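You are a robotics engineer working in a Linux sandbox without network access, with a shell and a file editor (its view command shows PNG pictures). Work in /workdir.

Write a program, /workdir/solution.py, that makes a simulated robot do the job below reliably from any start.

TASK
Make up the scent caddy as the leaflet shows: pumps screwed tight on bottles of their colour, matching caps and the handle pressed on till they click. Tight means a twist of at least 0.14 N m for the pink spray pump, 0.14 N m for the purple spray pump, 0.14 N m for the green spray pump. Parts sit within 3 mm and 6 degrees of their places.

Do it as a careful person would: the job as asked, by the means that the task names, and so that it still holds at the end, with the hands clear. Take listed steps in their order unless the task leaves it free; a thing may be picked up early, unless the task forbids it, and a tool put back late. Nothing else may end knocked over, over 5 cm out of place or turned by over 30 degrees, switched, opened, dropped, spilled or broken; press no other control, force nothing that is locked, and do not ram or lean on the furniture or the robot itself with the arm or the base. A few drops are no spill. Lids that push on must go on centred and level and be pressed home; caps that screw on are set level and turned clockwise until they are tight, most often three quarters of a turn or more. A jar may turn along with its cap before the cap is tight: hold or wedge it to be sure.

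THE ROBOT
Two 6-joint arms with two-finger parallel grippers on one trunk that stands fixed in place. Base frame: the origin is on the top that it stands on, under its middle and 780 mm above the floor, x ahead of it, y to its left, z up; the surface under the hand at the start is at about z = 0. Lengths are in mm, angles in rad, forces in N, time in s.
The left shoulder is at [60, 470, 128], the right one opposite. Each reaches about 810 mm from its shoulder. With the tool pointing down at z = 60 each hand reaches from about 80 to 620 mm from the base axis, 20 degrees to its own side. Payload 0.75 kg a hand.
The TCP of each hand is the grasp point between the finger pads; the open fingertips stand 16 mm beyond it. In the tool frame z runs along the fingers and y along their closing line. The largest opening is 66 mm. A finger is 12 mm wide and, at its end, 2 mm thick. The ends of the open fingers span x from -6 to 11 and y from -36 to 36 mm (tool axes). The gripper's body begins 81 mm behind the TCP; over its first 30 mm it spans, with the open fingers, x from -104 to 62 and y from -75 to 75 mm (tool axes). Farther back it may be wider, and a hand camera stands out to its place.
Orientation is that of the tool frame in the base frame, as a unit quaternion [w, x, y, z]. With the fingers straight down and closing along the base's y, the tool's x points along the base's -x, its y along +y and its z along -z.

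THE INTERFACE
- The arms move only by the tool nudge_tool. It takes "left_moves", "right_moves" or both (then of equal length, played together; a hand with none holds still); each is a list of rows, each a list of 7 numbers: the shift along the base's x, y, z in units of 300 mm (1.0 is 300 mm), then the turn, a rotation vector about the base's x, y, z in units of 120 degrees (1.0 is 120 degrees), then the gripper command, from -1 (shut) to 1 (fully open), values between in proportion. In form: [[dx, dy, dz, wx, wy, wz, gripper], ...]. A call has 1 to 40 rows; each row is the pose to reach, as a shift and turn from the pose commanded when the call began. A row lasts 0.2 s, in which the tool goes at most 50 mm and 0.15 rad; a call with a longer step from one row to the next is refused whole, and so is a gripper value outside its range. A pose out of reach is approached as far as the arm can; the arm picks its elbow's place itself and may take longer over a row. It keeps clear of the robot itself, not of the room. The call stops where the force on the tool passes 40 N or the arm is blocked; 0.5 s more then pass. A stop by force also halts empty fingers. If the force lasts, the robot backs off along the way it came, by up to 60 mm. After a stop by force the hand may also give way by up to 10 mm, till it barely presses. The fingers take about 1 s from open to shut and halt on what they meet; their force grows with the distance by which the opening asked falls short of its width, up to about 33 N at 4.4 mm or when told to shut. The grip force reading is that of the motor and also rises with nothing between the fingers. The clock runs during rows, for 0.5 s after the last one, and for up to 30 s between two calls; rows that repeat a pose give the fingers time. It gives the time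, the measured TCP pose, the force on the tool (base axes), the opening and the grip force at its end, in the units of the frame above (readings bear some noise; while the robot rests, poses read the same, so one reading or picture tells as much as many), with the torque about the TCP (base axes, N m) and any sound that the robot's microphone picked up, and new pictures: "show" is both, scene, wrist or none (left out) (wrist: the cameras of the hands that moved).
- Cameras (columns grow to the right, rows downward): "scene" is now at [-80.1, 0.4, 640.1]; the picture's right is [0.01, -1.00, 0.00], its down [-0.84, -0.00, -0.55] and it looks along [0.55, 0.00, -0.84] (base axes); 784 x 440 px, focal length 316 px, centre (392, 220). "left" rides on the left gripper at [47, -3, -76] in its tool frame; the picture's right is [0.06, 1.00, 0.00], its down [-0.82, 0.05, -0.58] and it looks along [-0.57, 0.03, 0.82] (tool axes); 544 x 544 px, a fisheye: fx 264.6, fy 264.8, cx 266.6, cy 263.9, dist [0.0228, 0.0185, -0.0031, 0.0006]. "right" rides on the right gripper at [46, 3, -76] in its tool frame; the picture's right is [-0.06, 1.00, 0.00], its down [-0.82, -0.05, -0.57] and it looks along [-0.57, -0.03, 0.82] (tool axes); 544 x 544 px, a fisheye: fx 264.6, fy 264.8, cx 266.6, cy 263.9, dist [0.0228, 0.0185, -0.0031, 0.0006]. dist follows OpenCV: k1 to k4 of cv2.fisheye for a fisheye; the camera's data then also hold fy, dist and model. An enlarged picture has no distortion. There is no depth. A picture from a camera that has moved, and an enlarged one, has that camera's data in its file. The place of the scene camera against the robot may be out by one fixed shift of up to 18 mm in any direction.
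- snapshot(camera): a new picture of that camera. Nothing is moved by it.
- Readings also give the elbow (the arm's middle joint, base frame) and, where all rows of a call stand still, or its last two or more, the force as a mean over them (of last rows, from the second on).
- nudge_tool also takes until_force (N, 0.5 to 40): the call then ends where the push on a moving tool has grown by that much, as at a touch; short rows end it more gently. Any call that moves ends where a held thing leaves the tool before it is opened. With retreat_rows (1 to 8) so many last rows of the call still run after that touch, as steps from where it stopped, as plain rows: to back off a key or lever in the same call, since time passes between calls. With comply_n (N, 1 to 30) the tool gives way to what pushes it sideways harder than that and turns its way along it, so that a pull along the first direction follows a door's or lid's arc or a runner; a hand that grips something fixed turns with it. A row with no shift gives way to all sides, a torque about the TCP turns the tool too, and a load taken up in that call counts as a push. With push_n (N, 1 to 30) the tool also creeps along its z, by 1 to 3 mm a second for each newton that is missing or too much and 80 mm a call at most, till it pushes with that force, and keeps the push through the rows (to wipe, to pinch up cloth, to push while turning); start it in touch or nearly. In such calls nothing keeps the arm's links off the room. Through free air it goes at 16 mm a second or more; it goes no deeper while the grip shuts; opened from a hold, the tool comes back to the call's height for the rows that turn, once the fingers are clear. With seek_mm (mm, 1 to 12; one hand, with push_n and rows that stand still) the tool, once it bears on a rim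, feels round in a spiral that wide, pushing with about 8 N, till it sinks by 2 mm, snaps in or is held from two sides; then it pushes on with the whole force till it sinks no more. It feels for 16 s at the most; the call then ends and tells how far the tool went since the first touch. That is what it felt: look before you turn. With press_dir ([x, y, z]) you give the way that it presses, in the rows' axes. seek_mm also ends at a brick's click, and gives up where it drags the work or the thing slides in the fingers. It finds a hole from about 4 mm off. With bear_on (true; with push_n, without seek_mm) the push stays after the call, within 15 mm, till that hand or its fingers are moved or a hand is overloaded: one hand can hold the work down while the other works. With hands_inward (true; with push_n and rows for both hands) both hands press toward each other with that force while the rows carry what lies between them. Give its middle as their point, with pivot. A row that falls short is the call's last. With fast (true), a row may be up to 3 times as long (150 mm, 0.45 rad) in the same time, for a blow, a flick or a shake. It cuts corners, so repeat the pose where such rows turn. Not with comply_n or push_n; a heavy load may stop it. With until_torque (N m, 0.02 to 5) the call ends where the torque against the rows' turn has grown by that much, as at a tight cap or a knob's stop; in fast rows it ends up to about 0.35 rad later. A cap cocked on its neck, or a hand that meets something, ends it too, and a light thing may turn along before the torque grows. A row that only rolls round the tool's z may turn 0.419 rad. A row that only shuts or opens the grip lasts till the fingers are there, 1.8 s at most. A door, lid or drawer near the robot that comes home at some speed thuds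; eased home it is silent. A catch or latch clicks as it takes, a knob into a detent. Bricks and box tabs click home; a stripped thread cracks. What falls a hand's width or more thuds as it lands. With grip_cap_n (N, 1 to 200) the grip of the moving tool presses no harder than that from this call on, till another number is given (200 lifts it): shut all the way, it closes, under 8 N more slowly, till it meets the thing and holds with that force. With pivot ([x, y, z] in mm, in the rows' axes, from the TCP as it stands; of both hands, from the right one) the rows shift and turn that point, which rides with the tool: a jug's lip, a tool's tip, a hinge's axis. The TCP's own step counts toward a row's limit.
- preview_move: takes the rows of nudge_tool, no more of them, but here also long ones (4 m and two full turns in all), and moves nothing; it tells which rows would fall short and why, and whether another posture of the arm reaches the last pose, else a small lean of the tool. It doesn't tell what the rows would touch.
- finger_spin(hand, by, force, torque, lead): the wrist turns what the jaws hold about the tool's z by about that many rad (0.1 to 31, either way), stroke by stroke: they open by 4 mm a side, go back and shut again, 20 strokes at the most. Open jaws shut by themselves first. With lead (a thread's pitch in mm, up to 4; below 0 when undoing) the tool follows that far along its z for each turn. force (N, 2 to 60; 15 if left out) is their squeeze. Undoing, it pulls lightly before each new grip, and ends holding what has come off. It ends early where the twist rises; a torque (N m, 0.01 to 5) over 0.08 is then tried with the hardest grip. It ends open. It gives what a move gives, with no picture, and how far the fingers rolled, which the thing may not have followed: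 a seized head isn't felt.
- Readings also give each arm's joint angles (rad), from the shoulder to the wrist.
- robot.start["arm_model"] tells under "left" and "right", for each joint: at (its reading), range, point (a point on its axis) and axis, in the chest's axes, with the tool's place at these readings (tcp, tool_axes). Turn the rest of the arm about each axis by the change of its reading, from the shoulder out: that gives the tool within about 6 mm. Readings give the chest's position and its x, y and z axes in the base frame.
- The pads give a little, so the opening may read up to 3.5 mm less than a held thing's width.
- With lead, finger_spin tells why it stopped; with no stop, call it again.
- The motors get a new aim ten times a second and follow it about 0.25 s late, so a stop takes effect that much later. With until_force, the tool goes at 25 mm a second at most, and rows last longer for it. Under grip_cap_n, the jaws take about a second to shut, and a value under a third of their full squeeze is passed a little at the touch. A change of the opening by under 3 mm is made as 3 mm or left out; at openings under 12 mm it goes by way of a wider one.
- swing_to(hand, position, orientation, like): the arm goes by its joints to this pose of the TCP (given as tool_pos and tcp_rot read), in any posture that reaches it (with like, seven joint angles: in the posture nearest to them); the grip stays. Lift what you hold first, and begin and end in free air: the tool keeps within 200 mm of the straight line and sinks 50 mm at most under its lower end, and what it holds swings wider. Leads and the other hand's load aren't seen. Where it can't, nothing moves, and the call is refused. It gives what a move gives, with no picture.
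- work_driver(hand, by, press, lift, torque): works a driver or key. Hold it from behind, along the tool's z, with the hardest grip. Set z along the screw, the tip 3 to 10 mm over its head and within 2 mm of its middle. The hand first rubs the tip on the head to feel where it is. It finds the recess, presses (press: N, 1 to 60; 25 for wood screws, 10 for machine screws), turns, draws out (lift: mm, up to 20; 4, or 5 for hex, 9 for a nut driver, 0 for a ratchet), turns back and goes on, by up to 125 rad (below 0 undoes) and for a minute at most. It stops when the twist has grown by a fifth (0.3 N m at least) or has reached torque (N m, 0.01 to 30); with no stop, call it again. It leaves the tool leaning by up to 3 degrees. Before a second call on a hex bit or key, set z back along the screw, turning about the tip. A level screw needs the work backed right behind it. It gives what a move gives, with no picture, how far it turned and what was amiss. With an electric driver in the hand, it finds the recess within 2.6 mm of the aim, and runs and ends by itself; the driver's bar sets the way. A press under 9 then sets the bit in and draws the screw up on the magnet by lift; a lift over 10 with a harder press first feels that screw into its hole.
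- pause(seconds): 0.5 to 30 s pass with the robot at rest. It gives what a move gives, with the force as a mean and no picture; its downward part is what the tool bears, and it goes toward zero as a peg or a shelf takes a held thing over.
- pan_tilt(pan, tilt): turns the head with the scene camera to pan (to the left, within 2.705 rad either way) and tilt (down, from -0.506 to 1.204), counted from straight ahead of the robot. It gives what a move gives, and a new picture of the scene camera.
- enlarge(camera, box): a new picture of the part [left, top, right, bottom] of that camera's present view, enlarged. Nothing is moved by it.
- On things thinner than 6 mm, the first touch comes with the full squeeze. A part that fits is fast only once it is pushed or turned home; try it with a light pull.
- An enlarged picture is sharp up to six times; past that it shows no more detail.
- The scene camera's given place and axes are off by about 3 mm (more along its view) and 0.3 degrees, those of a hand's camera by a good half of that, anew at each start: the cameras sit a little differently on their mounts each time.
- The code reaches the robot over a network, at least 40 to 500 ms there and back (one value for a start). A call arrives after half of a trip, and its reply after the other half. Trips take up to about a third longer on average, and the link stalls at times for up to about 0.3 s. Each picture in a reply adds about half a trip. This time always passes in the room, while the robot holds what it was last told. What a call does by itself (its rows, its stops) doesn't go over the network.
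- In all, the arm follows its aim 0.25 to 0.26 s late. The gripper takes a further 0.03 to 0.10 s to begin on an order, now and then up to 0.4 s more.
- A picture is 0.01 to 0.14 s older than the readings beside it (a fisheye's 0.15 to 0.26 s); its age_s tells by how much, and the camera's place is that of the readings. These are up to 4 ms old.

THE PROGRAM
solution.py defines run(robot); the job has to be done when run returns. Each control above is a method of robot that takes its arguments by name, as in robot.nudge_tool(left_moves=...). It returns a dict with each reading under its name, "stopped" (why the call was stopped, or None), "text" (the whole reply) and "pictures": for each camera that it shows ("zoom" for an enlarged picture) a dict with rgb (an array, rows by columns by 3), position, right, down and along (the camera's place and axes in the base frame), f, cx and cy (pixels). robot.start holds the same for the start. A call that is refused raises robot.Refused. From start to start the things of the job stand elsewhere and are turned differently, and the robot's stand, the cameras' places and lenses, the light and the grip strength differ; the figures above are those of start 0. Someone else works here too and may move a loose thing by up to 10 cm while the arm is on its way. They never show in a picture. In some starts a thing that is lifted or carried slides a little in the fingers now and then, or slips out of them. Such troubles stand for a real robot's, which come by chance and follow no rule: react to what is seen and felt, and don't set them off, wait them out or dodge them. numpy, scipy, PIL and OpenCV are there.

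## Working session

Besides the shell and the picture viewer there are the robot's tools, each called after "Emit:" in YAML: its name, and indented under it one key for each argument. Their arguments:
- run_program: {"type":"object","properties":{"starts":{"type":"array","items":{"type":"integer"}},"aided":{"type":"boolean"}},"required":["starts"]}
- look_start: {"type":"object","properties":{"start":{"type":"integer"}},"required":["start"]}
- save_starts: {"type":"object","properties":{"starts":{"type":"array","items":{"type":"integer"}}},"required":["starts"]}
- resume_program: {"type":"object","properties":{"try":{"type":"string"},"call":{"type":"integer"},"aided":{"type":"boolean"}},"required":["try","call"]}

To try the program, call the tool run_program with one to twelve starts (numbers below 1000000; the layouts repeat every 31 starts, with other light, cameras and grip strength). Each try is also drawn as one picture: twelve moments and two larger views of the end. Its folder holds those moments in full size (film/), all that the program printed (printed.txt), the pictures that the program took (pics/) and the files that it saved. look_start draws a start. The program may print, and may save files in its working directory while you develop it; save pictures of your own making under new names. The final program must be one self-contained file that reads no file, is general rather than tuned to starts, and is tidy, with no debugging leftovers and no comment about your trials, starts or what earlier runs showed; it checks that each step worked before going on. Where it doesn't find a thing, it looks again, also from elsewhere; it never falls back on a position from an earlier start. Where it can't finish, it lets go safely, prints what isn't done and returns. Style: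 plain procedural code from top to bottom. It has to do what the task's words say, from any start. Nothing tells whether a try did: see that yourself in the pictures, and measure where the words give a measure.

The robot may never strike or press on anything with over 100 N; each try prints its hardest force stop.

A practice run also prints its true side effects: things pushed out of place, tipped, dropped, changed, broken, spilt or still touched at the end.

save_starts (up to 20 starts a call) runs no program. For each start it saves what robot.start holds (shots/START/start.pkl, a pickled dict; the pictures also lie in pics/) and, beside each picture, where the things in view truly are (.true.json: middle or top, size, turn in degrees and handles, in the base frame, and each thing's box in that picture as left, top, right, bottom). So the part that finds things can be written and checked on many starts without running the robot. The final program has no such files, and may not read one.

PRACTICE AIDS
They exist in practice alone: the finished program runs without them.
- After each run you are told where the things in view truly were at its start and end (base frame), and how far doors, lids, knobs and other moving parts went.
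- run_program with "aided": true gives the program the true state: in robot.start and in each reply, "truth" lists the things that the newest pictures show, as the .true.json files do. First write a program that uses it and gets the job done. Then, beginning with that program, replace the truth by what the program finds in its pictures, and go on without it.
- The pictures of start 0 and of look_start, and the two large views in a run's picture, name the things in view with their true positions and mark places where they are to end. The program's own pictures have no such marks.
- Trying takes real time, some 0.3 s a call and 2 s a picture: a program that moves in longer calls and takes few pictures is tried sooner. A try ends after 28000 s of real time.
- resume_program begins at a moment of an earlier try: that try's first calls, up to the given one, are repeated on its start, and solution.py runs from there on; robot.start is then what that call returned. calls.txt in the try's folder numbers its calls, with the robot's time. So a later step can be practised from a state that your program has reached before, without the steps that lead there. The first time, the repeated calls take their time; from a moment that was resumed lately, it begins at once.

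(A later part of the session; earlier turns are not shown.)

```bash
cd /workdir && cat dev/parts/70_skills.py
```

```text
# ---------------------------------------------------------------- taking and placing

def aim(job, arm, base, offset):
    """The tool's pose with what it holds, or else the tool itself, at this offset from the base thing."""
    T = job["poses"][base] @ offset
    return T @ inv(arm["in_hand"]) if arm["holds"] else T


def miss(job, arm, base, offset, rise=0):
    """How far the fingertips, or the points of their load that go in next, are beside and above their aim."""
    tips = [10 * Z]
    if arm["holds"]:
        leading = {"bottle": [23 * Y, -23 * Y], "pump": [-TUBE * Z * (rise > TUBE)], "cap": [0 * Z],
                   "handle": [PEG * Y, -PEG * Y]}
        tips = apply(arm["in_hand"], leading[kind_of(arm["holds"])])
    off = apply(tool_pose(arm), tips) - apply(aim(job, arm, base, offset), tips)
    return np.linalg.norm(off[:, :2], axis=1).max(), off[:, 2].max()


def lost_hold(arm):
    return bool(arm["holds"]) and arm["width"] < arm["held width"] - 6


def come_down(job, arm, base, offset, stages, loose=None, spot=None, exact=False):
    """Lowers the tool to its aim stage by stage, looking at each and starting it anew if it is off.

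    With exact, the last height counts too. Tells whether it got there without meeting anything.
    """
    allowance = 0
    for rise, allowed in stages:
        for attempt in range(4):
            heights = [rise + allowance + 20] * (attempt > 0) + [rise + allowance]
            if not all(move_to(job, arm, raised(aim(job, arm, base, offset), height)) for height in heights):
                return False
            if lost_hold(arm) or not look(job, arm, loose, spot):
                return False
            beside, above = miss(job, arm, base, offset, rise)
            if beside > 15 or arm["force"][2] > 10 and above > max(rise, 0) + 3.5:
                return False
            allowance += 0.4 * (rise - above) * exact
            if beside < allowed and (not exact or rise > 0 or abs(above) < 3):
                break
    return True


def ease_off(job, arm, margin=1):
    """Takes the command back to where the tool is, so that it presses no more."""
    glide(job, arm, relaxed(arm, margin), 6)


def take(job, name, plan):
    """Grips the thing and lifts it; tells whether it is in the hand."""
    arm, hold, poses = plan["arm"], plan["hold"], job["poses"]
    set_jaws(job, arm, plan["width"] + SPARE)
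    travel(job, arm, raised(poses[name] @ hold, 70))
    if not look(job, arm, {name: LOOSE}):
        search_by_hand(job, arm, name)
        return False
    if not come_down(job, arm, name, hold, [(40, 6), (20, 3), (0, 3)], {name: LOOSE}, exact=True):
        ease_off(job, arm)
        return False
    if arm["force"][2] > 7:
        ease_off(job, arm, 0)
    set_jaws(job, arm, 0, grip_cap_n=15 if kind_of(name) == "cap" else 200)
    stood = poses.pop(name)
    arm.update({"holds": name, "held width": plan["width"], "in_hand": inv(tool_pose(arm)) @ stood})
    lift = TUBE + 19 if kind_of(name) == "pump" and lean(stood) < 45 else 40
    if abs(arm["width"] - plan["width"]) < 5 and rise_by(job, arm, lift):
        if not lost_hold(arm) and look(job, arm):
            return True
    put_back(job, arm, stood)
    return False


def release(job, arm, expected):
    """Opens the fingers and backs off upward; tells whether the thing is then seen about where expected."""
    name, lost, poses = arm["holds"], lost_hold(arm), job["poses"]
    poses[name], arm["holds"] = expected, None
    ease_off(job, arm)
    set_jaws(job, arm, arm["held width"] + SPARE)
    rise_by(job, arm, 60)
    seen = look(job, arm, {name: PLACED}, apply(expected, ANCHOR[kind_of(name)]))
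    if lost and not (seen and np.linalg.norm(gap(poses[name], expected)[:3]) < 4):
        del poses[name]
    return seen and name in poses


def put_back(job, arm, stood):
    """Lowers what may still be in the fingers to where it stood, and lets go."""
    if not lost_hold(arm):
        move_to(job, arm, stood @ inv(arm["in_hand"]))
    release(job, arm, stood)


def put(job, arm, base, places, stages):
    """Sets what the hand holds into the easiest of these poses and lets go; tells whether it is seen there.

    What won't go in stays in the hand.
    """
    kind, above = kind_of(arm["holds"]), stages[0][0] + 18
    for _ in range(3):
        tools = [twin @ inv(arm["in_hand"]) for T in places for twin in twins(T, kind)]
        _, tool = easiest(arm, tools, arm["held width"] + SPARE, stages[0][0], obstacles(job))
        if tool is None:
            return False
        goal = tool @ arm["in_hand"]
        offset, spot = inv(job["poses"][base]) @ goal, apply(goal, Z * (60 if kind == "bottle" else 20))
        arrived = (travel(job, arm, raised(tool, above)) and not lost_hold(arm) and look(job, arm, spot=spot)
                   and come_down(job, arm, base, offset, stages, spot=spot) and miss(job, arm, base, offset)[1] < 4)
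        if arrived or lost_hold(arm):
            return release(job, arm, goal)
        ease_off(job, arm)
        move_to(job, arm, topped(arm, tool_pose(arm), tool[2, 3] + above))
    return False


def set_aside(job, arm):
    """Puts what the hand holds down on the board, wherever that is easiest."""
    put(job, arm, "board", resting_places(job, arm["holds"], tool_pose(arm)[:3, 3]), STAGES["aside"])


def carry(job, name):
    """Takes the part toward its place, by a stop where it needs a new grasp; tells whether it was seen to land."""
    plan, (base, offset) = plan_carry(job, name), seat(name)
    arm = plan["arm"]
    if not take(job, name, plan):
        return False
    if plan["stop"] is None:
        landed = put(job, arm, base, [job["poses"][base] @ offset], STAGES[kind_of(name)])
    else:
        landed = put(job, arm, "board", [plan["stop"]], STAGES["aside"])
    if arm["holds"]:
        set_aside(job, arm)
    if arm["holds"]:
        raise RuntimeError(f"the {name} could not be put down")
    return landed


def in_place(job, name):
    """Whether the part was last seen sitting in its place."""
    (base, offset), kind = seat(name), kind_of(name)
    T = inv(job["poses"][base] @ offset) @ job["poses"][name]
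    period = {"bottle": 360, "handle": 180}.get(kind, 1)
    turned = abs((heading(T) + period / 2) % period - period / 2)
    lowest, leeway = {"pump": (-11, 9), "cap": (-3.5, 6)}.get(kind, (-3.5, 4))
    return np.linalg.norm(T[:2, 3]) < 3.5 and lowest < T[2, 3] < 3.5 and lean(T) < leeway and turned < 5


def bring(job, name):
    """Gets the part into its place, beginning again from where it is whenever something goes wrong."""
    for _ in range(10):
        survey(job)
        if name not in job["poses"]:
            look_around(job, name)
        if in_place(job, name) or carry(job, name) and in_place(job, name):
            job["fitted"].append(name)
            return
    raise RuntimeError(f"the {name} would not go into its place")


# ---------------------------------------------------------------- screwing and pressing

def roll(job, arm, angle, sink=0.0, **options):
    """Rolls the tool clockwise, seen from above, while it sinks by so many mm."""
    count = int(abs(angle) / (0.15 if angle > 0 else 0.35)) + 2
    parts = np.minimum(np.arange(1, count + 3) / count, 1)
    nudge(job, arm, [arm["sent"] @ pose(Z * sink * t, spin(Z * angle * t)) for t in parts], **options)


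def level(job, arm, height):
    """Brings the tool back to this height, where rolling has let it sink or climb."""
    for _ in range(4):
        off = tool_pose(arm)[2, 3] - height
        if abs(off) > 3:
            glide(job, arm, raised(arm["sent"], -np.clip(off, -6, 6)), 2)


def rolled(arm):
    """The wrist's angle, counted clockwise."""
    return arm["q"][5] * np.sign(arm["axes"][5] @ arm["tcp"][:3, 2])


def twist(job, arm):
    """The mean torque with which the wrist turns clockwise."""
    readings = []
    for _ in range(5):
        call(job, "pause", seconds=0.5)
        readings.append(-arm["moment"] @ arm["read"][:3, 2])
    return np.mean(readings)


def stroke(job, arm, friction):
    """Turns the gripped collar as far as the wrist goes, in small steps where it resists; tells whether it is tight.

    That is when it takes the full twist, or when the fingers keep slipping not far short of it.
    """
    felt, highest = [], tool_pose(arm)[2, 3] + 5
    for _ in range(30):
        if not felt or len(felt) >= 6 and max(felt[-3:]) < 0.08:
            angle, felt = 2.6 - rolled(arm), [0]
            roll(job, arm, angle, angle * PITCH / (2 * np.pi), until_torque=0.08)
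        roll(job, arm, 0.09)
        felt.append(twist(job, arm) - friction)
        if felt[-1] >= TIGHT or min(felt[-6:]) >= 0.75 * TIGHT:
            return True
        if rolled(arm) > 2.6 or tool_pose(arm)[2, 3] > highest:
            break
    return False


def shake_off(job, arm):
    """Opens the fingers round the collar and rolls back on the way, as they may cling to its ribs."""
    set_jaws(job, arm, 31)
    roll(job, arm, max(-0.35, -3 - rolled(arm)))
    set_jaws(job, arm, 42)


def turn_till_tight(job, arm, heights):
    """Turns the collar stroke by stroke, with the tool at these heights; tells whether it got tight."""
    for height in heights:
        roll(job, arm, -2.75 - rolled(arm), np.clip(tool_pose(arm)[2, 3] - height - 1, -4, 4))
        level(job, arm, height)
        roll(job, arm, 0.1)
        friction = twist(job, arm)
        set_jaws(job, arm, 0, grip_cap_n=200)
        gripped = abs(arm["width"] - 25.5) < 4
        tight = gripped and stroke(job, arm, friction)
        shake_off(job, arm)
        if tight or not gripped:
            break
    return tight


def screw_tight(job, name):
    """Screws the pump down on its bottle, which the pocket keeps from turning."""
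    poses, bottle = job["poses"], seat(name)[0]
    for attempt in range(3):
        collar = poses[bottle][:3, 3] + SCREWED * Z
        rises = np.maximum(poses[name][2, 3] - collar[2] + 22 - 2 * np.arange(6), 25)
        arm, tool = easiest_arm(job, name, collar, [pose(rises[0] * Z, hand_axes(0, 0))], 42)
        set_jaws(job, arm, 42)
        travel(job, arm, raised(tool, 50))
        spot, stages, tight = collar + 20 * Z, [(30, 5), (14, 2), (0, 2.5)], False
        offset = inv(poses[bottle]) @ tool
        if look(job, arm, spot=spot) and come_down(job, arm, bottle, offset, stages, spot=spot):
            tight = turn_till_tight(job, arm, collar[2] + rises)
            poses[name] = poses[bottle] @ pose(SCREWED * Z)
            for _ in range(3):
                if look(job, arm, {bottle: PLACED}, spot) and in_place(job, bottle):
                    break
                shake_off(job, arm)
        ease_off(job, arm)
        rise_by(job, arm, 50)
        seen = look(job, arm, {bottle: PLACED, name: PLACED}, spot) and in_place(job, bottle) and in_place(job, name)
        if seen and tight and poses[name][2, 3] - poses[bottle][2, 3] < SCREWED + 1.5 + attempt:
            return
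    raise RuntimeError(f"the {name} did not get tight")


def push_down(job, arm):
    """Pushes straight down with the fingertips, harder step by step, till a click is heard."""
    clicks, start, tip = job["clicks"], inverse(arm, arm["sent"]), 16 * arm["read"][:3, 2]
    per_newton = forward(arm, arm["q"])[1].T @ np.r_[-Z, np.cross(tip, -Z)] / 1000 / STIFFNESS
    lowest = tool_pose(arm)[2, 3] - 12
    for force in range(4, 48, 3):
        stopped = glide(job, arm, forward(arm, start + force * per_newton)[0], 3)["stopped"]
        if job["clicks"] > clicks or stopped or np.linalg.norm(arm["force"]) > 35 or tool_pose(arm)[2, 3] < lowest:
            break
    ease_off(job, arm)


def press_home(job, name, clicks):
    """Presses the cap or the handle on with shut fingers till there are more clicks than so many."""
    poses, (height, tilts) = job["poses"], (GRIP + 7, (30, 20, 40)) if name == "handle" else (CAP, (0, 10, 20))
    holds = [pose(rotation=hand_axes(0, tilt)) @ pose([-8 if tilt else -2, 0, -16]) for tilt in tilts]
    for _ in range(3):
        if job["clicks"] > clicks:
            break
        spot = apply(poses[name], height * Z)
        arm, tool = easiest_arm(job, name, spot, holds, 0)
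        set_jaws(job, arm, 0, grip_cap_n=200)
        travel(job, arm, raised(tool, 40))
        offset, stages = inv(poses[name]) @ tool, [(24, 5), (12, 2), (1, 3)]
        if look(job, arm, spot=spot) and come_down(job, arm, name, offset, stages, spot=spot):
            push_down(job, arm)
        rise_by(job, arm, 45)
        look(job, arm, {name: PLACED}, spot)
    if job["clicks"] == clicks or not in_place(job, name):
        raise RuntimeError(f"the {name} did not click home")
```

```bash
cd /workdir && cat dev/parts/90_run.py
```

```text
# ---------------------------------------------------------------- the job

def let_go(job):
    """Puts down whatever is held and takes the hands clear."""
    for arm in job["arms"].values():
        ease_off(job, arm)
        if arm["holds"]:
            set_aside(job, arm)
        if arm["holds"]:
            release(job, arm, tool_pose(arm) @ arm["in_hand"])
        park(job, arm)


def still_there(job, names):
    """Those of the fitted parts that the head's camera shows where they were left."""
    view = close_up(job, apply(job["poses"]["board"], 100 * Z), 420)
    slack = {"head": [2, 2, 1, 0.05, 0.05, 0.1], **{name: [1, 1, 1, 1, 1, 2] for name in names}}
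    result = fit([(view, ["head"])], *world(job), slack, (8, 6, 3, 3))
    return [name for name in names if result["share"][name] > 0.45 or result["points"][name] < 20]


def run(robot):
    job = {"robot": robot, "arms": {side: new_arm(robot.start, side) for side in ("left", "right")},
           "poses": {}, "fitted": [], "clicks": 0}
    done = []
    try:
        survey(job)
        for arm in job["arms"].values():
            look(job, arm, reaches=(40, 30, 20, 12, 6, 3, 3))
        for name in PARTS:
            clicks = job["clicks"]
            bring(job, name)
            if kind_of(name) == "pump":
                screw_tight(job, name)
            elif kind_of(name) != "bottle":
                press_home(job, name, clicks)
            done.append(name)
    except (RuntimeError, robot.Refused) as trouble:
        print("Stopped:", trouble)
    let_go(job)
    done = still_there(job, [name for name in done if name in job["poses"]]) if done else []
    undone = [name for name in PARTS if name not in done]
    print("Not done: " + ", ".join(undone) if undone else "The caddy is made up.")
```

```bash
cd /workdir && cat dev/parts/00_head.py dev/parts/40_motion.py dev/parts/50_looking.py dev/parts/60_planning.py
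```

```text
"""Makes up the scent caddy: bottles, pumps, caps and handle, in the leaflet's order.

All things are found and followed by fitting their shapes to the edges in the cameras' pictures.
Lengths are in mm; a pose is a 4 x 4 matrix in the base frame.
"""
import functools
import itertools

import cv2
import numpy as np
from scipy.spatial import ConvexHull
from scipy.spatial.transform import Rotation

X, Y, Z = np.eye(3)

# The leaflet: where each colour goes along the holder, and the order of the parts.
POCKETS = {"pink": 62.0, "purple": 0.0, "green": -62.0}
PARTS = ["green bottle", "purple bottle", "pink bottle", "pink pump", "purple pump", "green pump",
         "pink cap", "purple cap", "green cap", "handle"]
TIGHT = 0.23         # twist in N m beyond the wrist's friction: the 0.14 asked for, and a margin

# The things' sizes and colours.
BOARD = np.array([320.0, 740.0])
TOP = 9.0            # the board's top
RACK = 85.0          # the rack's top
PEG = 101.0          # the handle's pegs from the holder's middle
BODY = 80.0          # a bottle's shoulder above its foot
SCREWED = 81.5       # a tight collar above the bottle's foot
PITCH = 3.0          # of the bottles' thread
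TUBE = 66.0          # the dip tube below the collar
CAP = 26.0           # the height of a cap
GRIP = 143.0         # the handle's grip above its sockets
ANCHOR = {"bottle": (0, 0, 85), "pump": (0, 0, 8), "cap": (0, 0, 13), "handle": (0, PEG, 10)}   # points that show
HUES = {"green": (100, 32), "purple": (277, 38), "pink": (340, 25)}   # middle and half width
WOOD = np.array([212.0, 165.0, 108.0])

# The robot.
JOINTS = [0, 1, 3, 4, 5, 6]                          # those of the seven readings that move
STIFFNESS = np.array([43, 265, 227, 10, 37, 10.4])   # of the joints, in N m per rad
STAND = np.array([10, 10, 3, 0.004, 0.004, 0.008])   # how far an arm may stand off, as seen from the head
SEAT = np.array([2, 2, 2, 0.005, 0.005, 0.005])      # how far a hand camera may sit off; both in mm and rad
WRIST = 200.0        # from the wrist to the TCP
STRETCH = 594.0      # the farthest that the wrist is sent from the shoulder
OPENING = 66.0       # of the fingers, at the most
FINGER = [(-5, 0, 16), (9, 0, 16), (-5, 3, 16), (9, 3, 16), (-28, 0, -55), (28, 0, -55),
          (-28, 30, -48), (28, 30, -48), (-20, 30, -81), (20, 30, -81), (-20, 0, -81), (20, 0, -81)]

# How far a thing may be from where it is expected, in mm and degrees.
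LOOSE = [4, 4, 0.3, 0.3, 0.3, 6]    # at rest
SLIP = [3, 1.5, 3, 1.5, 5, 2]       # in the hand, in the tool's axes
PLACED = [2, 2, 3, 3, 3, 4]         # just let go

# Handling.
SPARE = 18.0         # by how much the fingers open beyond what they take
TILTS = np.array([20, 33, 45, 57, 70, 90, 110, 123, 135])     # of a grasp against the part's axis
LIFT = {"bottle": 65, "pump": 100, "cap": 55, "handle": 50}   # room needed above a grasp
STAGES = {           # heights above its place at which a part is checked, and how far off it may be there
    "bottle": [(52, 6), (36, 2.5), (17, 9), (-2, 9)],
    "pump": [(100, 6), (81, 2.5), (60, 9), (36, 9), (15, 2.5), (4, 9), (-2, 9)],
    "cap": [(45, 6), (29, 2), (13, 9), (5, 9), (-1, 9)],
    "handle": [(38, 6), (22, 2), (7, 9), (-1, 9)],
    "aside": [(25, 9), (10, 9), (-1, 9)]}


# ---------------------------------------------------------------- moving without touching

def placed(pieces, T):
    """Pieces at a pose: their points, face normals, face offsets and bounds."""
    result = []
    for piece in pieces:
        points, normals = apply(T, piece["points"]), piece["faces"][:, :3] @ T[:3, :3].T
        result.append((points, normals, piece["faces"][:, 3] - normals @ T[:3, 3], points.min(0), points.max(0)))
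    return result


def obstacles(job, *left_out):
    poses = {**job["poses"], "room": job["poses"]["board"]} if job["poses"] else {}
    return [piece for name, T in poses.items() if name not in left_out for piece in placed(shape(name), T)]


def clearance(moving, fixed, least=25.0):
    """The smallest gap between two lists of placed pieces, counted up to least."""
    low, high = np.reshape([piece[3:] for piece in fixed], (-1, 2, 3)).transpose(1, 0, 2)
    for points, normals, offsets, a, b in moving:
        apart = np.maximum(low - b, a - high).max(1)
        for i in np.flatnonzero(apart < least):
            within = (points @ fixed[i][1].T + fixed[i][2]).max(1).min()
            around = (fixed[i][0] @ normals.T + offsets).max(1).min()
            least = min(least, max(apart[i], min(within, around)))
    return least


def load(arm, T):
    """The hand and what it holds, with the tool at T."""
    held = placed(shape(arm["holds"]), T @ arm["in_hand"]) if arm["holds"] else []
    return placed(hand_shape(round(arm["width"])), T) + held


def topped(arm, T, height):
    """T raised to the height, or as far as the arm reaches."""
    for rise in np.arange(height - T[2, 3], 0, -10):
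        if reachable(arm, raised(T, rise)):
            return raised(T, rise)
    return T


def sweep(arm, A, B, count):
    """Poses from A to B along which all joints turn evenly."""
    return [forward(arm, q)[0] for q in np.linspace(inverse(arm, A), inverse(arm, B), count)]


def rise_by(job, arm, rise):
    here = tool_pose(arm)
    return move_to(job, arm, topped(arm, here, here[2, 3] + rise))


def open_above(arm, T, fixed):
    """T, or the nearest pose beside it from which the hand can go straight up."""
    needed = min(clearance(load(arm, T), fixed) - 2, 4)
    for distance, yaw in [(0, 0), *itertools.product(range(30, 151, 30), range(0, 360, 45))]:
        way = [pose(turn(Z, yaw) @ X * part) @ T for part in range(0, distance + 1, 15)]
        up = [raised(way[-1], rise) for rise in range(15, 165, 15)]
        if reachable(arm, way[-1]) and all(clearance(load(arm, P), fixed, 5) >= needed for P in up + way):
            return way[-1]
    return T


def travel(job, arm, target):
    """Goes up, across at the lowest height that is clear, and down to the target."""
    here, fixed, routes = tool_pose(arm), obstacles(job), []
    first, last = open_above(arm, here, fixed), open_above(arm, target, fixed)
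    for height in range(int(min(here[2, 3], target[2, 3])), 400, 20):
        across = sweep(arm, topped(arm, first, height), topped(arm, last, height), 25)
        routes.append((min(clearance(load(arm, T), fixed) for T in across), -height, across))
        if routes[-1][0] >= 25:
            break
    arm["sent"] = relaxed(arm, 1.5)
    return follow(job, arm, [here, first, *max(routes, key=lambda route: route[:2])[2], last, target])


def hand_axes(yaw, tilt):
    """Fingers down, closing along y at yaw 0; with a tilt above 0 the camera is on the lower side."""
    return turn(Z, yaw) @ turn(Y, -tilt) @ np.diag([-1.0, 1.0, -1.0])


def park(job, arm):
    """Takes the hand to its own side, out of the other arm's way and out of the head's view."""
    target = pose(arm["points"][1] * [1, 0.85, 0] + [170, 0, 320], hand_axes(0, 0))
    if np.linalg.norm(gap(target, tool_pose(arm))[:3]) > 40:
        travel(job, arm, target)


def set_jaws(job, arm, width, **options):
    """Opens or shuts the fingers to this width in mm."""
    arm["grip"] = float(np.clip(width / OPENING * 2 - 1, -1, 1))
    for _ in range(4):
        before = arm["width"]
        nudge(job, arm, [arm["sent"]] * 4, **options)
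        if abs(arm["width"] - width) < 2 or abs(arm["width"] - before) < 0.5:
            break


# ---------------------------------------------------------------- looking

def world(job):
    """All known bodies with their chains of poses, and these poses."""
    bodies = {name: (shape(name), [name]) for name in job["poses"]}
    poses = {**job["poses"], "head": job["head"], "slip": np.eye(4)}
    for side, arm in job["arms"].items():
        poses[side] = tool_pose(arm)
        bodies[side] = (hand_shape(round(arm["width"])), [side])
        if arm["holds"]:
            bodies[arm["holds"]] = (shape(arm["holds"]), [side, "slip", arm["in_hand"]])
    return bodies, poses


def close_up(job, point, width):
    """An enlarged picture of the scene camera, about this many mm wide at the point."""
    picture, seen = job["scene"], apply(inv(job["head"]), point)
    size = np.array(picture["rgb"].shape[1::-1])
    half = size / 2 * np.clip(width * picture["f"] / seen[2] / size[0], 1 / 6, 1)
    middle = np.clip(project(picture, seen), half, size - half)
    reply = call(job, "enlarge", camera="scene", box=np.r_[middle - half, middle + half].round().tolist())
    return prepare(reply["pictures"]["zoom"])


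def look(job, arm, loose=None, spot=None, reaches=(20, 12, 6, 3, 3)):
    """Measures the hand, what it holds and the loose things with the hand's camera.

    loose gives by name how far each may be off. With a spot, a close-up of it from the head is a
    second view. Tells whether all were seen.
    """
    side, loose = arm["name"], loose or {}
    arm["picture"] = prepare(call(job, "snapshot", camera=side)["pictures"][side])
    arm["read"] = camera_pose(arm["picture"]) @ inv(arm["mount"])
    bodies, poses = world(job)
    terms = error_terms(arm, arm["q"])
    doubt = np.sqrt(np.diag(terms @ arm["doubt"] @ terms.T))
    views = [(arm["picture"], [side, eye_seat(arm)])]
    slack = {side: np.r_[doubt[:3] + 1.5, np.degrees(doubt[3:]) + 0.4], **loose}
    watched = list(loose)
    if arm["holds"]:
        slack["slip"] = SLIP
        watched.append(arm["holds"])
    if spot is not None:
        views.append((close_up(job, spot, 280), ["head"]))
        slack["head"] = [1, 1, 1, 0.05, 0.05, 0.05]
    fits = [fit(views, bodies, poses, slack, reaches)]
    if fits[0]["points"]["board"] > 100 or not watched:
        watched.append("board")
    if min(fits[0]["share"][name] for name in watched) < 0.6:
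        wider = {name: 3 * np.array(amounts) for name, amounts in slack.items()}
        fits.append(fit(views, bodies, poses, wider, (60, 40, 28, 20, 12, 6, 3, 3)))
    result = max(fits, key=lambda result: sum(result["share"][name] for name in watched) + 0.1 * (result is fits[0]))
    if min(result["share"][name] for name in watched) < 0.4:
        return False
    learn(arm, result["poses"][side], result["covariance"][:6, :6])
    job["poses"].update({name: result["poses"][name] for name in loose})
    if arm["holds"]:
        arm["in_hand"] = result["poses"]["slip"] @ arm["in_hand"]
    return True


# ---------------------------------------------------------------- choosing a grasp

def seat(name):
    """The thing on which this part belongs, and its pose in that thing's axes."""
    colour, kind = name.split()[0], kind_of(name)
    if kind == "bottle":
        return "board", pose([0, POCKETS[colour], 13])
    if kind == "handle":
        return "board", pose(39 * Z)
    return (f"{colour} bottle", pose(90 * Z)) if kind == "pump" else (f"{colour} pump", pose(18 * Z))


def grasps(name):
    """Ways to take a thing: the tool's pose in its axes, the width held, and a cost."""
    spots = {"bottle": [((0, 0, z), yaw, 12, 33.6 if yaw % 180 else 45.8, cost + (0 if yaw % 180 else 2))
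                        for z, cost in ((62, 0), (22, 8)) for yaw in (0, 90, 180, 270)],
             "pump": [((0, 0, 13), 0, 5, 26.6, 0)],
             "cap": [((0, 0, 16), 0, 6, 23.2, 0), ((0, 0, 12), 0, 5, 23.2, 3)],
             "handle": [((0, 0, GRIP), 90, 11, 16, 0), ((0, PEG, 95), 0, 4, 10, 8), ((0, -PEG, 95), 0, 4, 10, 8)]}
    return [(pose(point, hand_axes(yaw, tilt)) @ pose([-2.5, 0, tips - 16]), width, cost)
            for point, yaw, tips, width, cost in spots[kind_of(name)]
            for tilt in [0, *TILTS, *-TILTS]]


def twins(T, kind="round"):
    """The poses in which a thing of this kind is just the same as at T."""
    return [T @ pose(rotation=turn(Z, angle)) for angle in range(0, 360, {"bottle": 360, "handle": 180}.get(kind, 15))]


def strain(arm, T, rise):
    """How awkward it is for the arm to work between T and a height above it."""
    top = raised(T, rise)
    if abs(T[2, 1]) > 0.2 or T[2, 2] > -0.55 or not (reachable(arm, T) and reachable(arm, top)):
        return np.inf
    q, slant = inverse(arm, T), ((180 - lean(T)) / 64) ** 2 + 0.5 * (T[2, 0] > 0.1) + 20 * T[2, 1] ** 2
    return (max(0, stretch(arm, top) - 520) / 45) ** 2 + q[3] ** 2 + 3 * max(0, 0.9 - q[4]) + (q[5] / 2.5) ** 2 + slant


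def crowding(T, opening, fixed):
    """How close the hand comes to other things on its way down to T."""
    hands = [placed(hand_shape(round(min(opening, OPENING))), raised(T, rise)) for rise in (0, 20, 45, 70)]
    body = clearance([piece for hand in hands for piece in hand[:-2]], fixed, 18)
    fingers = clearance([piece for hand in hands for piece in hand[-2:]], fixed, 5)
    return np.inf if body < 4 or fingers < 0 else ((18 - body) / 7) ** 2 + ((5 - fingers) / 4) ** 2


def easiest(arm, tools, opening, rise, fixed):
    """The cost of the best of these tool poses, and that pose."""
    best = (np.inf, None)
    for cost, tool in sorted(((strain(arm, T, rise), T) for T in tools), key=lambda option: option[0]):
        if cost >= best[0]:
            break
        cost += crowding(tool, opening, fixed)
        if cost < best[0]:
            best = (cost, tool)
    return best


def ways(job, name, T, among=None):
    """For each grasp and arm that works on the thing at T, the cost and the tool's pose."""
    fixed, alike, found = obstacles(job, name), twins(T, kind_of(name)), {}
    for index, (grasp, width, cost) in enumerate(grasps(name)):
        for side, arm in job["arms"].items():
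            if among is None or (index, side) in among:
                effort, tool = easiest(arm, [twin @ grasp for twin in alike], width + SPARE, LIFT[kind_of(name)], fixed)
                if tool is not None:
                    found[index, side] = (effort + cost / 2, tool)
    return found


def shared_way(first, second):
    return min(((first[key][0] + second[key][0], key) for key in first if key in second), default=(np.inf, None))


def resting_places(job, name, near):
    """Free poses on the board, close to this point, in which the thing can be put down."""
    board = job["poses"]["board"]
    fixed = [piece for piece in obstacles(job, name) if piece[4][2] > TOP + 2]
    spots = apply(board, [(x, y, 0) for x in (-95, -30, 110) for y in (-290, -230, -170, 170, 230, 290)])
    spots = sorted(spots, key=lambda spot: np.linalg.norm(spot - near))
    middle, places = shape(name)[0]["centre"], []
    for stance in stances(name)[kind_of(name) == "pump":]:
        centred = pose(-apply(stance, middle) * [1, 1, 0]) @ stance
        for yaw in range(0, 360, 360 if kind_of(name) == "cap" and lean(stance) < 1 else 30):
            tries = (pose(spot, turn(Z, yaw)) @ centred for spot in spots)
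            places += itertools.islice((T for T in tries if clearance(placed(shape(name), T), fixed) >= 25), 4)
    return places


def plan_carry(job, name):
    """The arm and grasp for bringing the part to its place, or first to a stop where it lies better."""
    start, (base, offset) = job["poses"][name], seat(name)
    taking, setting = ways(job, name, start), ways(job, name, job["poses"][base] @ offset)
    (cost, key), stop = shared_way(taking, setting), None
    for place in resting_places(job, name, start[:3, 3]) if cost > 14 else []:
        there = ways(job, name, place, {*taking, *setting})
        first, onward = shared_way(taking, there), min(shared_way(there, setting)[0], 1000 - len(there))
        if first[0] + onward < cost:
            cost, key, stop = first[0] + onward, first[1], place
    if key is None:
        raise RuntimeError(f"the {name} can't be taken as it lies")
    return {"arm": job["arms"][key[1]], "hold": inv(start) @ taking[key][1], "width": grasps(name)[key[0]][1],
            "stop": stop}


def easiest_arm(job, name, spot, holds, opening):
    """The arm and the tool's pose for work on a fitted part, by the first of these poses round the spot that suits."""
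    fixed = obstacles(job, name)
    for hold in holds:
        tools = [T @ hold for T in twins(pose(spot))]
        options = [(*easiest(arm, tools, opening, 30, fixed), arm) for arm in job["arms"].values()]
        _, tool, arm = min(options, key=lambda option: option[0])
        if tool is not None:
            park(job, job["arms"]["left" if arm["name"] == "right" else "right"])
            return arm, tool
    raise RuntimeError(f"the {name} is out of reach")
```

```bash
cd /workdir && ls runs | tail -20; cat dev/lc; cat dev/pic; for s in 1011 2708 2304; do echo == $s; tail -5 runs/031_start$s/printed.txt; done
```

```text
028_start1011
028_start1013
028_start1015
028_start1018
028_start1021
028_start994
029_start994
030_start994
031_start1011
031_start2001
031_start2102
031_start2203
031_start2304
031_start2405
031_start2506
031_start2607
031_start2708
031_start2809
031_start2910
031_start994
#!/usr/bin/env python3
# usage: lc RUN from_call to_call [width] : log by call numbers
import sys,re
run,a,b=sys.argv[1],int(sys.argv[2]),int(sys.argv[3]); w=int(sys.argv[4]) if len(sys.argv)>4 else 170
last=None
for l in open(f"/workdir/runs/{run}/log.txt"):
    m=re.match(r"\[\s*(\d+)\]",l)
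    if m and a<=int(m.group(1))<=b:
        l=re.sub(r" +"," ",l.rstrip())
        if "TRUTH" in l:
            k=l.split("TRUTH")[1]
            if k==last: continue
            last=k
        print(l[:w])
#!/usr/bin/env python3
# usage: pic RUN call [call...] -> /tmp/pic.jpg, the pictures of these calls side by side
import sys,glob,cv2,numpy as np
d='/workdir/runs/'+sys.argv[1]
N=[int(l.split()[0]) for l in open(d+'/calls.txt') if l.split()[-1] in('snapshot','enlarge','pan_tilt')]
P=sorted((p for p in glob.glob(d+'/pics/*.png') if int(p.split('/')[-1].split('_')[0])>0),key=lambda p:int(p.split('/')[-1].split('_')[0]))
assert len(N)==len(P),(len(N),len(P))
ps=[P[N.index(int(a))] for a in sys.argv[2:]]; print(ps); ims=[cv2.imread(p) for p in ps]; h=max(i.shape[0] for i in ims)
cv2.imwrite('/tmp/pic.jpg',np.hstack([np.pad(i,((0,h-i.shape[0]),(0,0),(0,0))) for i in ims]))
== 1011





== 2708





== 2304
```

```bash
cd /workdir && cat dev/parts/30_arms.py; for s in 1011 2708 2304; do echo == $s; grep -v '^\s*$' runs/031_start$s/printed.txt | tail -3 | cut -c1-200; done
```

```text
# ---------------------------------------------------------------- the arms

def new_arm(start, name):
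    model = start["arm_model"][name]
    chest = pose(start["chest position"], np.array(start["chest axes"]).T)
    arm = {"name": name, "at": np.array(model["at"])[JOINTS], "range": np.array(model["range"])[JOINTS],
           "points": apply(chest, np.array(model["point"])[JOINTS]),
           "axes": unit(np.array(model["axis"])[JOINTS] @ chest[:3, :3].T),
           "tcp": chest @ pose(model["tcp"], Rotation.from_matrix(np.array(model["tool_axes"]).T).as_matrix()),
           "errors": np.zeros(24), "doubt": np.eye(24), "rest": np.zeros(6), "grip": 1.0, "holds": None}
    take_readings(arm, start)
    arm["sent"] = forward(arm, arm["q"] + trailing(arm, arm["q"])[0])[0]
    arm["mount"] = inv(arm["read"]) @ camera_pose(start["pictures"][name])
    return arm


def take_readings(arm, reply):
    name = arm["name"]
    arm["read"] = pose(reply[name + "_tool_pos"], Rotation.from_quat(np.roll(reply[name + "_tcp_rot"], -1)).as_matrix())
    arm["q"] = np.array(reply[name + "_joint angles"])[JOINTS]
    arm["width"] = reply[name + "_width"]
    arm["force"] = np.array(reply[name + "_force"])
    arm["moment"] = np.array(reply[name + "_moment"])


def forward(arm, q):
    """The tool's pose at these joint angles, and its Jacobian."""
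    T, axes, points = np.eye(4), [], []
    for change, axis, point in zip(q - arm["at"], arm["axes"], arm["points"]):
        axes.append(T[:3, :3] @ axis)
        points.append(apply(T, point))
        T = T @ pose(point, spin(axis * change)) @ pose(-point)
    T = T @ arm["tcp"]
    return T, np.c_[np.cross(axes, T[:3, 3] - np.array(points)), axes].T


def stretch(arm, T):
    """How far from the shoulder the wrist is with the tool at T."""
    return np.linalg.norm(apply(T, -WRIST * Z) - arm["points"][1] - arm["errors"][12:15] * STAND[:3])


def inverse(arm, T):
    """Joint angles for the pose, with the elbow up and the wrist bent as at the start."""
    axes, (shoulder, elbow, wrist) = arm["axes"], arm["points"][[1, 2, 4]]
    aim, upper, fore = apply(T, -WRIST * Z) - shoulder, elbow - shoulder, wrist - elbow
    bend = (aim @ aim - upper @ upper - fore @ fore) / (2 * np.linalg.norm(upper) * np.linalg.norm(fore))
    d = np.zeros(6)
    d[0] = angle_about(axes[0], wrist - shoulder, aim)
    d[2] = np.arccos(np.clip(bend, -1, 1)) - angle_about(axes[2], upper, fore)
    d[1] = angle_about(axes[1], upper + spin(axes[2] * d[2]) @ fore, aim @ spin(axes[0] * d[0]))
    R = (spin(axes[0] * d[0]) @ spin(axes[1] * d[1]) @ spin(axes[2] * d[2])).T @ T[:3, :3] @ arm["tcp"][:3, :3].T
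    d[3] = angle_about(axes[3], axes[5], R @ axes[5])
    d[4] = angle_about(axes[4], axes[5], R @ axes[5] @ spin(axes[3] * d[3]))
    d[5] = angle_about(axes[5], axes[4], R @ axes[4] @ spin(axes[3] * d[3]) @ spin(axes[4] * d[4]))
    return (arm["at"] + d + np.pi) % (2 * np.pi) - np.pi


def reachable(arm, T):
    if stretch(arm, T) > STRETCH:
        return False
    q = inverse(arm, T)
    return np.all((q > arm["range"][:, 0] + 0.12) & (q < arm["range"][:, 1] - 0.12)) and q[4] > 0.3


def error_terms(arm, q):
    """How the 24 unknowns of an arm move its tool: joint zeros, sag, the stand, the camera's seat."""
    T, J = forward(arm, q)
    stand, seat = np.eye(6), np.kron(np.eye(2), T[:3, :3])
    stand[:3, 3:] = np.cross(np.eye(3), T[:3, 3] - arm["points"][1]).T
    return np.hstack([J * [0.01, 0.015, 0.015, 0.04, 0.04, 0.06], J * J[2] * 3e-5, stand * STAND, seat * SEAT])


def correction(arm, q):
    return error_terms(arm, q)[:, :18] @ arm["errors"][:18] + arm["rest"]


def tool_pose(arm):
    """Where the tool truly is, as far as the pictures have shown."""
    return stepped(arm["read"], correction(arm, arm["q"]))


def eye_seat(arm):
    """The hand camera's pose in the tool's axes."""
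    return stepped(np.eye(4), arm["errors"][18:] * SEAT) @ arm["mount"]


def learn(arm, seen, covariance):
    """Takes a tool pose that was measured in a picture into the arm's error model."""
    camera = seen @ eye_seat(arm)
    A, P = error_terms(arm, arm["q"]), arm["doubt"]
    noise = covariance + np.diag([0.4] * 3 + [0.002] * 3) ** 2
    gain = P @ A.T @ np.linalg.inv(A @ P @ A.T + noise)
    arm["errors"] = arm["errors"] + gain @ (gap(camera @ inv(arm["mount"]), arm["read"]) - A @ arm["errors"])
    arm["doubt"] = P - gain @ A @ P + 1e-4 * np.eye(24)
    arm["rest"] = np.zeros(6)
    arm["rest"] = gap(camera @ inv(eye_seat(arm)), arm["read"]) - correction(arm, arm["q"])


def call(job, control, **arguments):
    reply = getattr(job["robot"], control)(**arguments)
    if "left_tool_pos" in reply:
        for arm in job["arms"].values():
            take_readings(arm, reply)
    job["clicks"] += any(sound in str(reply.get("heard")) for sound in ("snap", "click"))
    return reply


def trailing(arm, q):
    """How far the command has to lie above each joint's angle for its weight, and the play round that."""
    reach = np.linalg.norm((apply(forward(arm, q)[0], -WRIST * Z) - arm["points"][1])[:2])
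    return np.array([0, -37e-6 * reach, -0.013, 0, 0, 0]), np.array([5, 0.036 * reach, 8, 4, 5, 5]) * 1e-3


def relaxed(arm, margin):
    """The command nearest to the last one that lies within so many times the joints' play."""
    sag, play = trailing(arm, arm["q"])
    lag = np.clip(inverse(arm, arm["sent"]) - arm["q"] - sag, -margin * play, margin * play)
    return forward(arm, arm["q"] + sag + lag)[0]


def nudge(job, arm, commands, **options):
    """Sends the tool through these poses, a row each."""
    rows = [np.r_[step[:3] / 300, np.degrees(step[3:]) / 120, arm["grip"]].tolist()
            for step in (gap(T, arm["sent"]) for T in commands)]
    reply = call(job, "nudge_tool", **{arm["name"] + "_moves": rows}, **options)
    arm["sent"] = relaxed(arm, 0) if reply["stopped"] else commands[-1]
    return reply


def glide(job, arm, command, count):
    """Moves the command itself evenly to this pose, and waits there."""
    step = gap(command, arm["sent"])
    return nudge(job, arm, [stepped(arm["sent"], step * min(row / count, 1)) for row in range(1, count + 4)])


def follow(job, arm, path, pace=28.0):
    """Plays a path of true tool poses that begins where the tool is.

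    The rows ease in and out, and each joint's command leads by its sag and its friction.
    """
    steps = np.array([gap(b, a) for a, b in zip(path, path[1:])])
    lengths = np.maximum(np.linalg.norm(steps[:, :3], axis=1) / pace, np.linalg.norm(steps[:, 3:], axis=1) / 0.1)
    ends = np.r_[0, np.cumsum(lengths + 1e-6)]
    count = int(ends[-1]) + 3
    speeds = np.minimum(np.minimum(np.arange(count) + 1, count - np.arange(count)), 3.0)
    joints = []
    for mark in np.r_[1e-9, np.cumsum(speeds) / speeds.sum() * ends[-1]]:
        i = min(np.searchsorted(ends, mark), len(steps)) - 1
        T = stepped(path[i], steps[i] * (mark - ends[i]) / (ends[i + 1] - ends[i]))
        joints.append(inverse(arm, stepped(T, -correction(arm, inverse(arm, T)))))
    lag, commands = inverse(arm, arm["sent"]) - joints[0], []
    sag, play = trailing(arm, joints[0])
    lead = np.clip(lag - sag, -play, play)
    excess = lag - sag - lead
    for last, q in zip(joints, joints[1:] + joints[-1:]):
        sag, play = trailing(arm, q)
        lead = np.clip(lead + np.clip(3 * (q - last), -0.015, 0.015), -play, play)
        commands.append(forward(arm, q + sag + lead + excess)[0])
    return all(not nudge(job, arm, commands[first:first + 28])["stopped"]
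               for first in range(0, len(commands), 28))


def move_to(job, arm, target, pace=10.0):
    return follow(job, arm, [tool_pose(arm), target], pace)
== 1011
== 2708
== 2304
```

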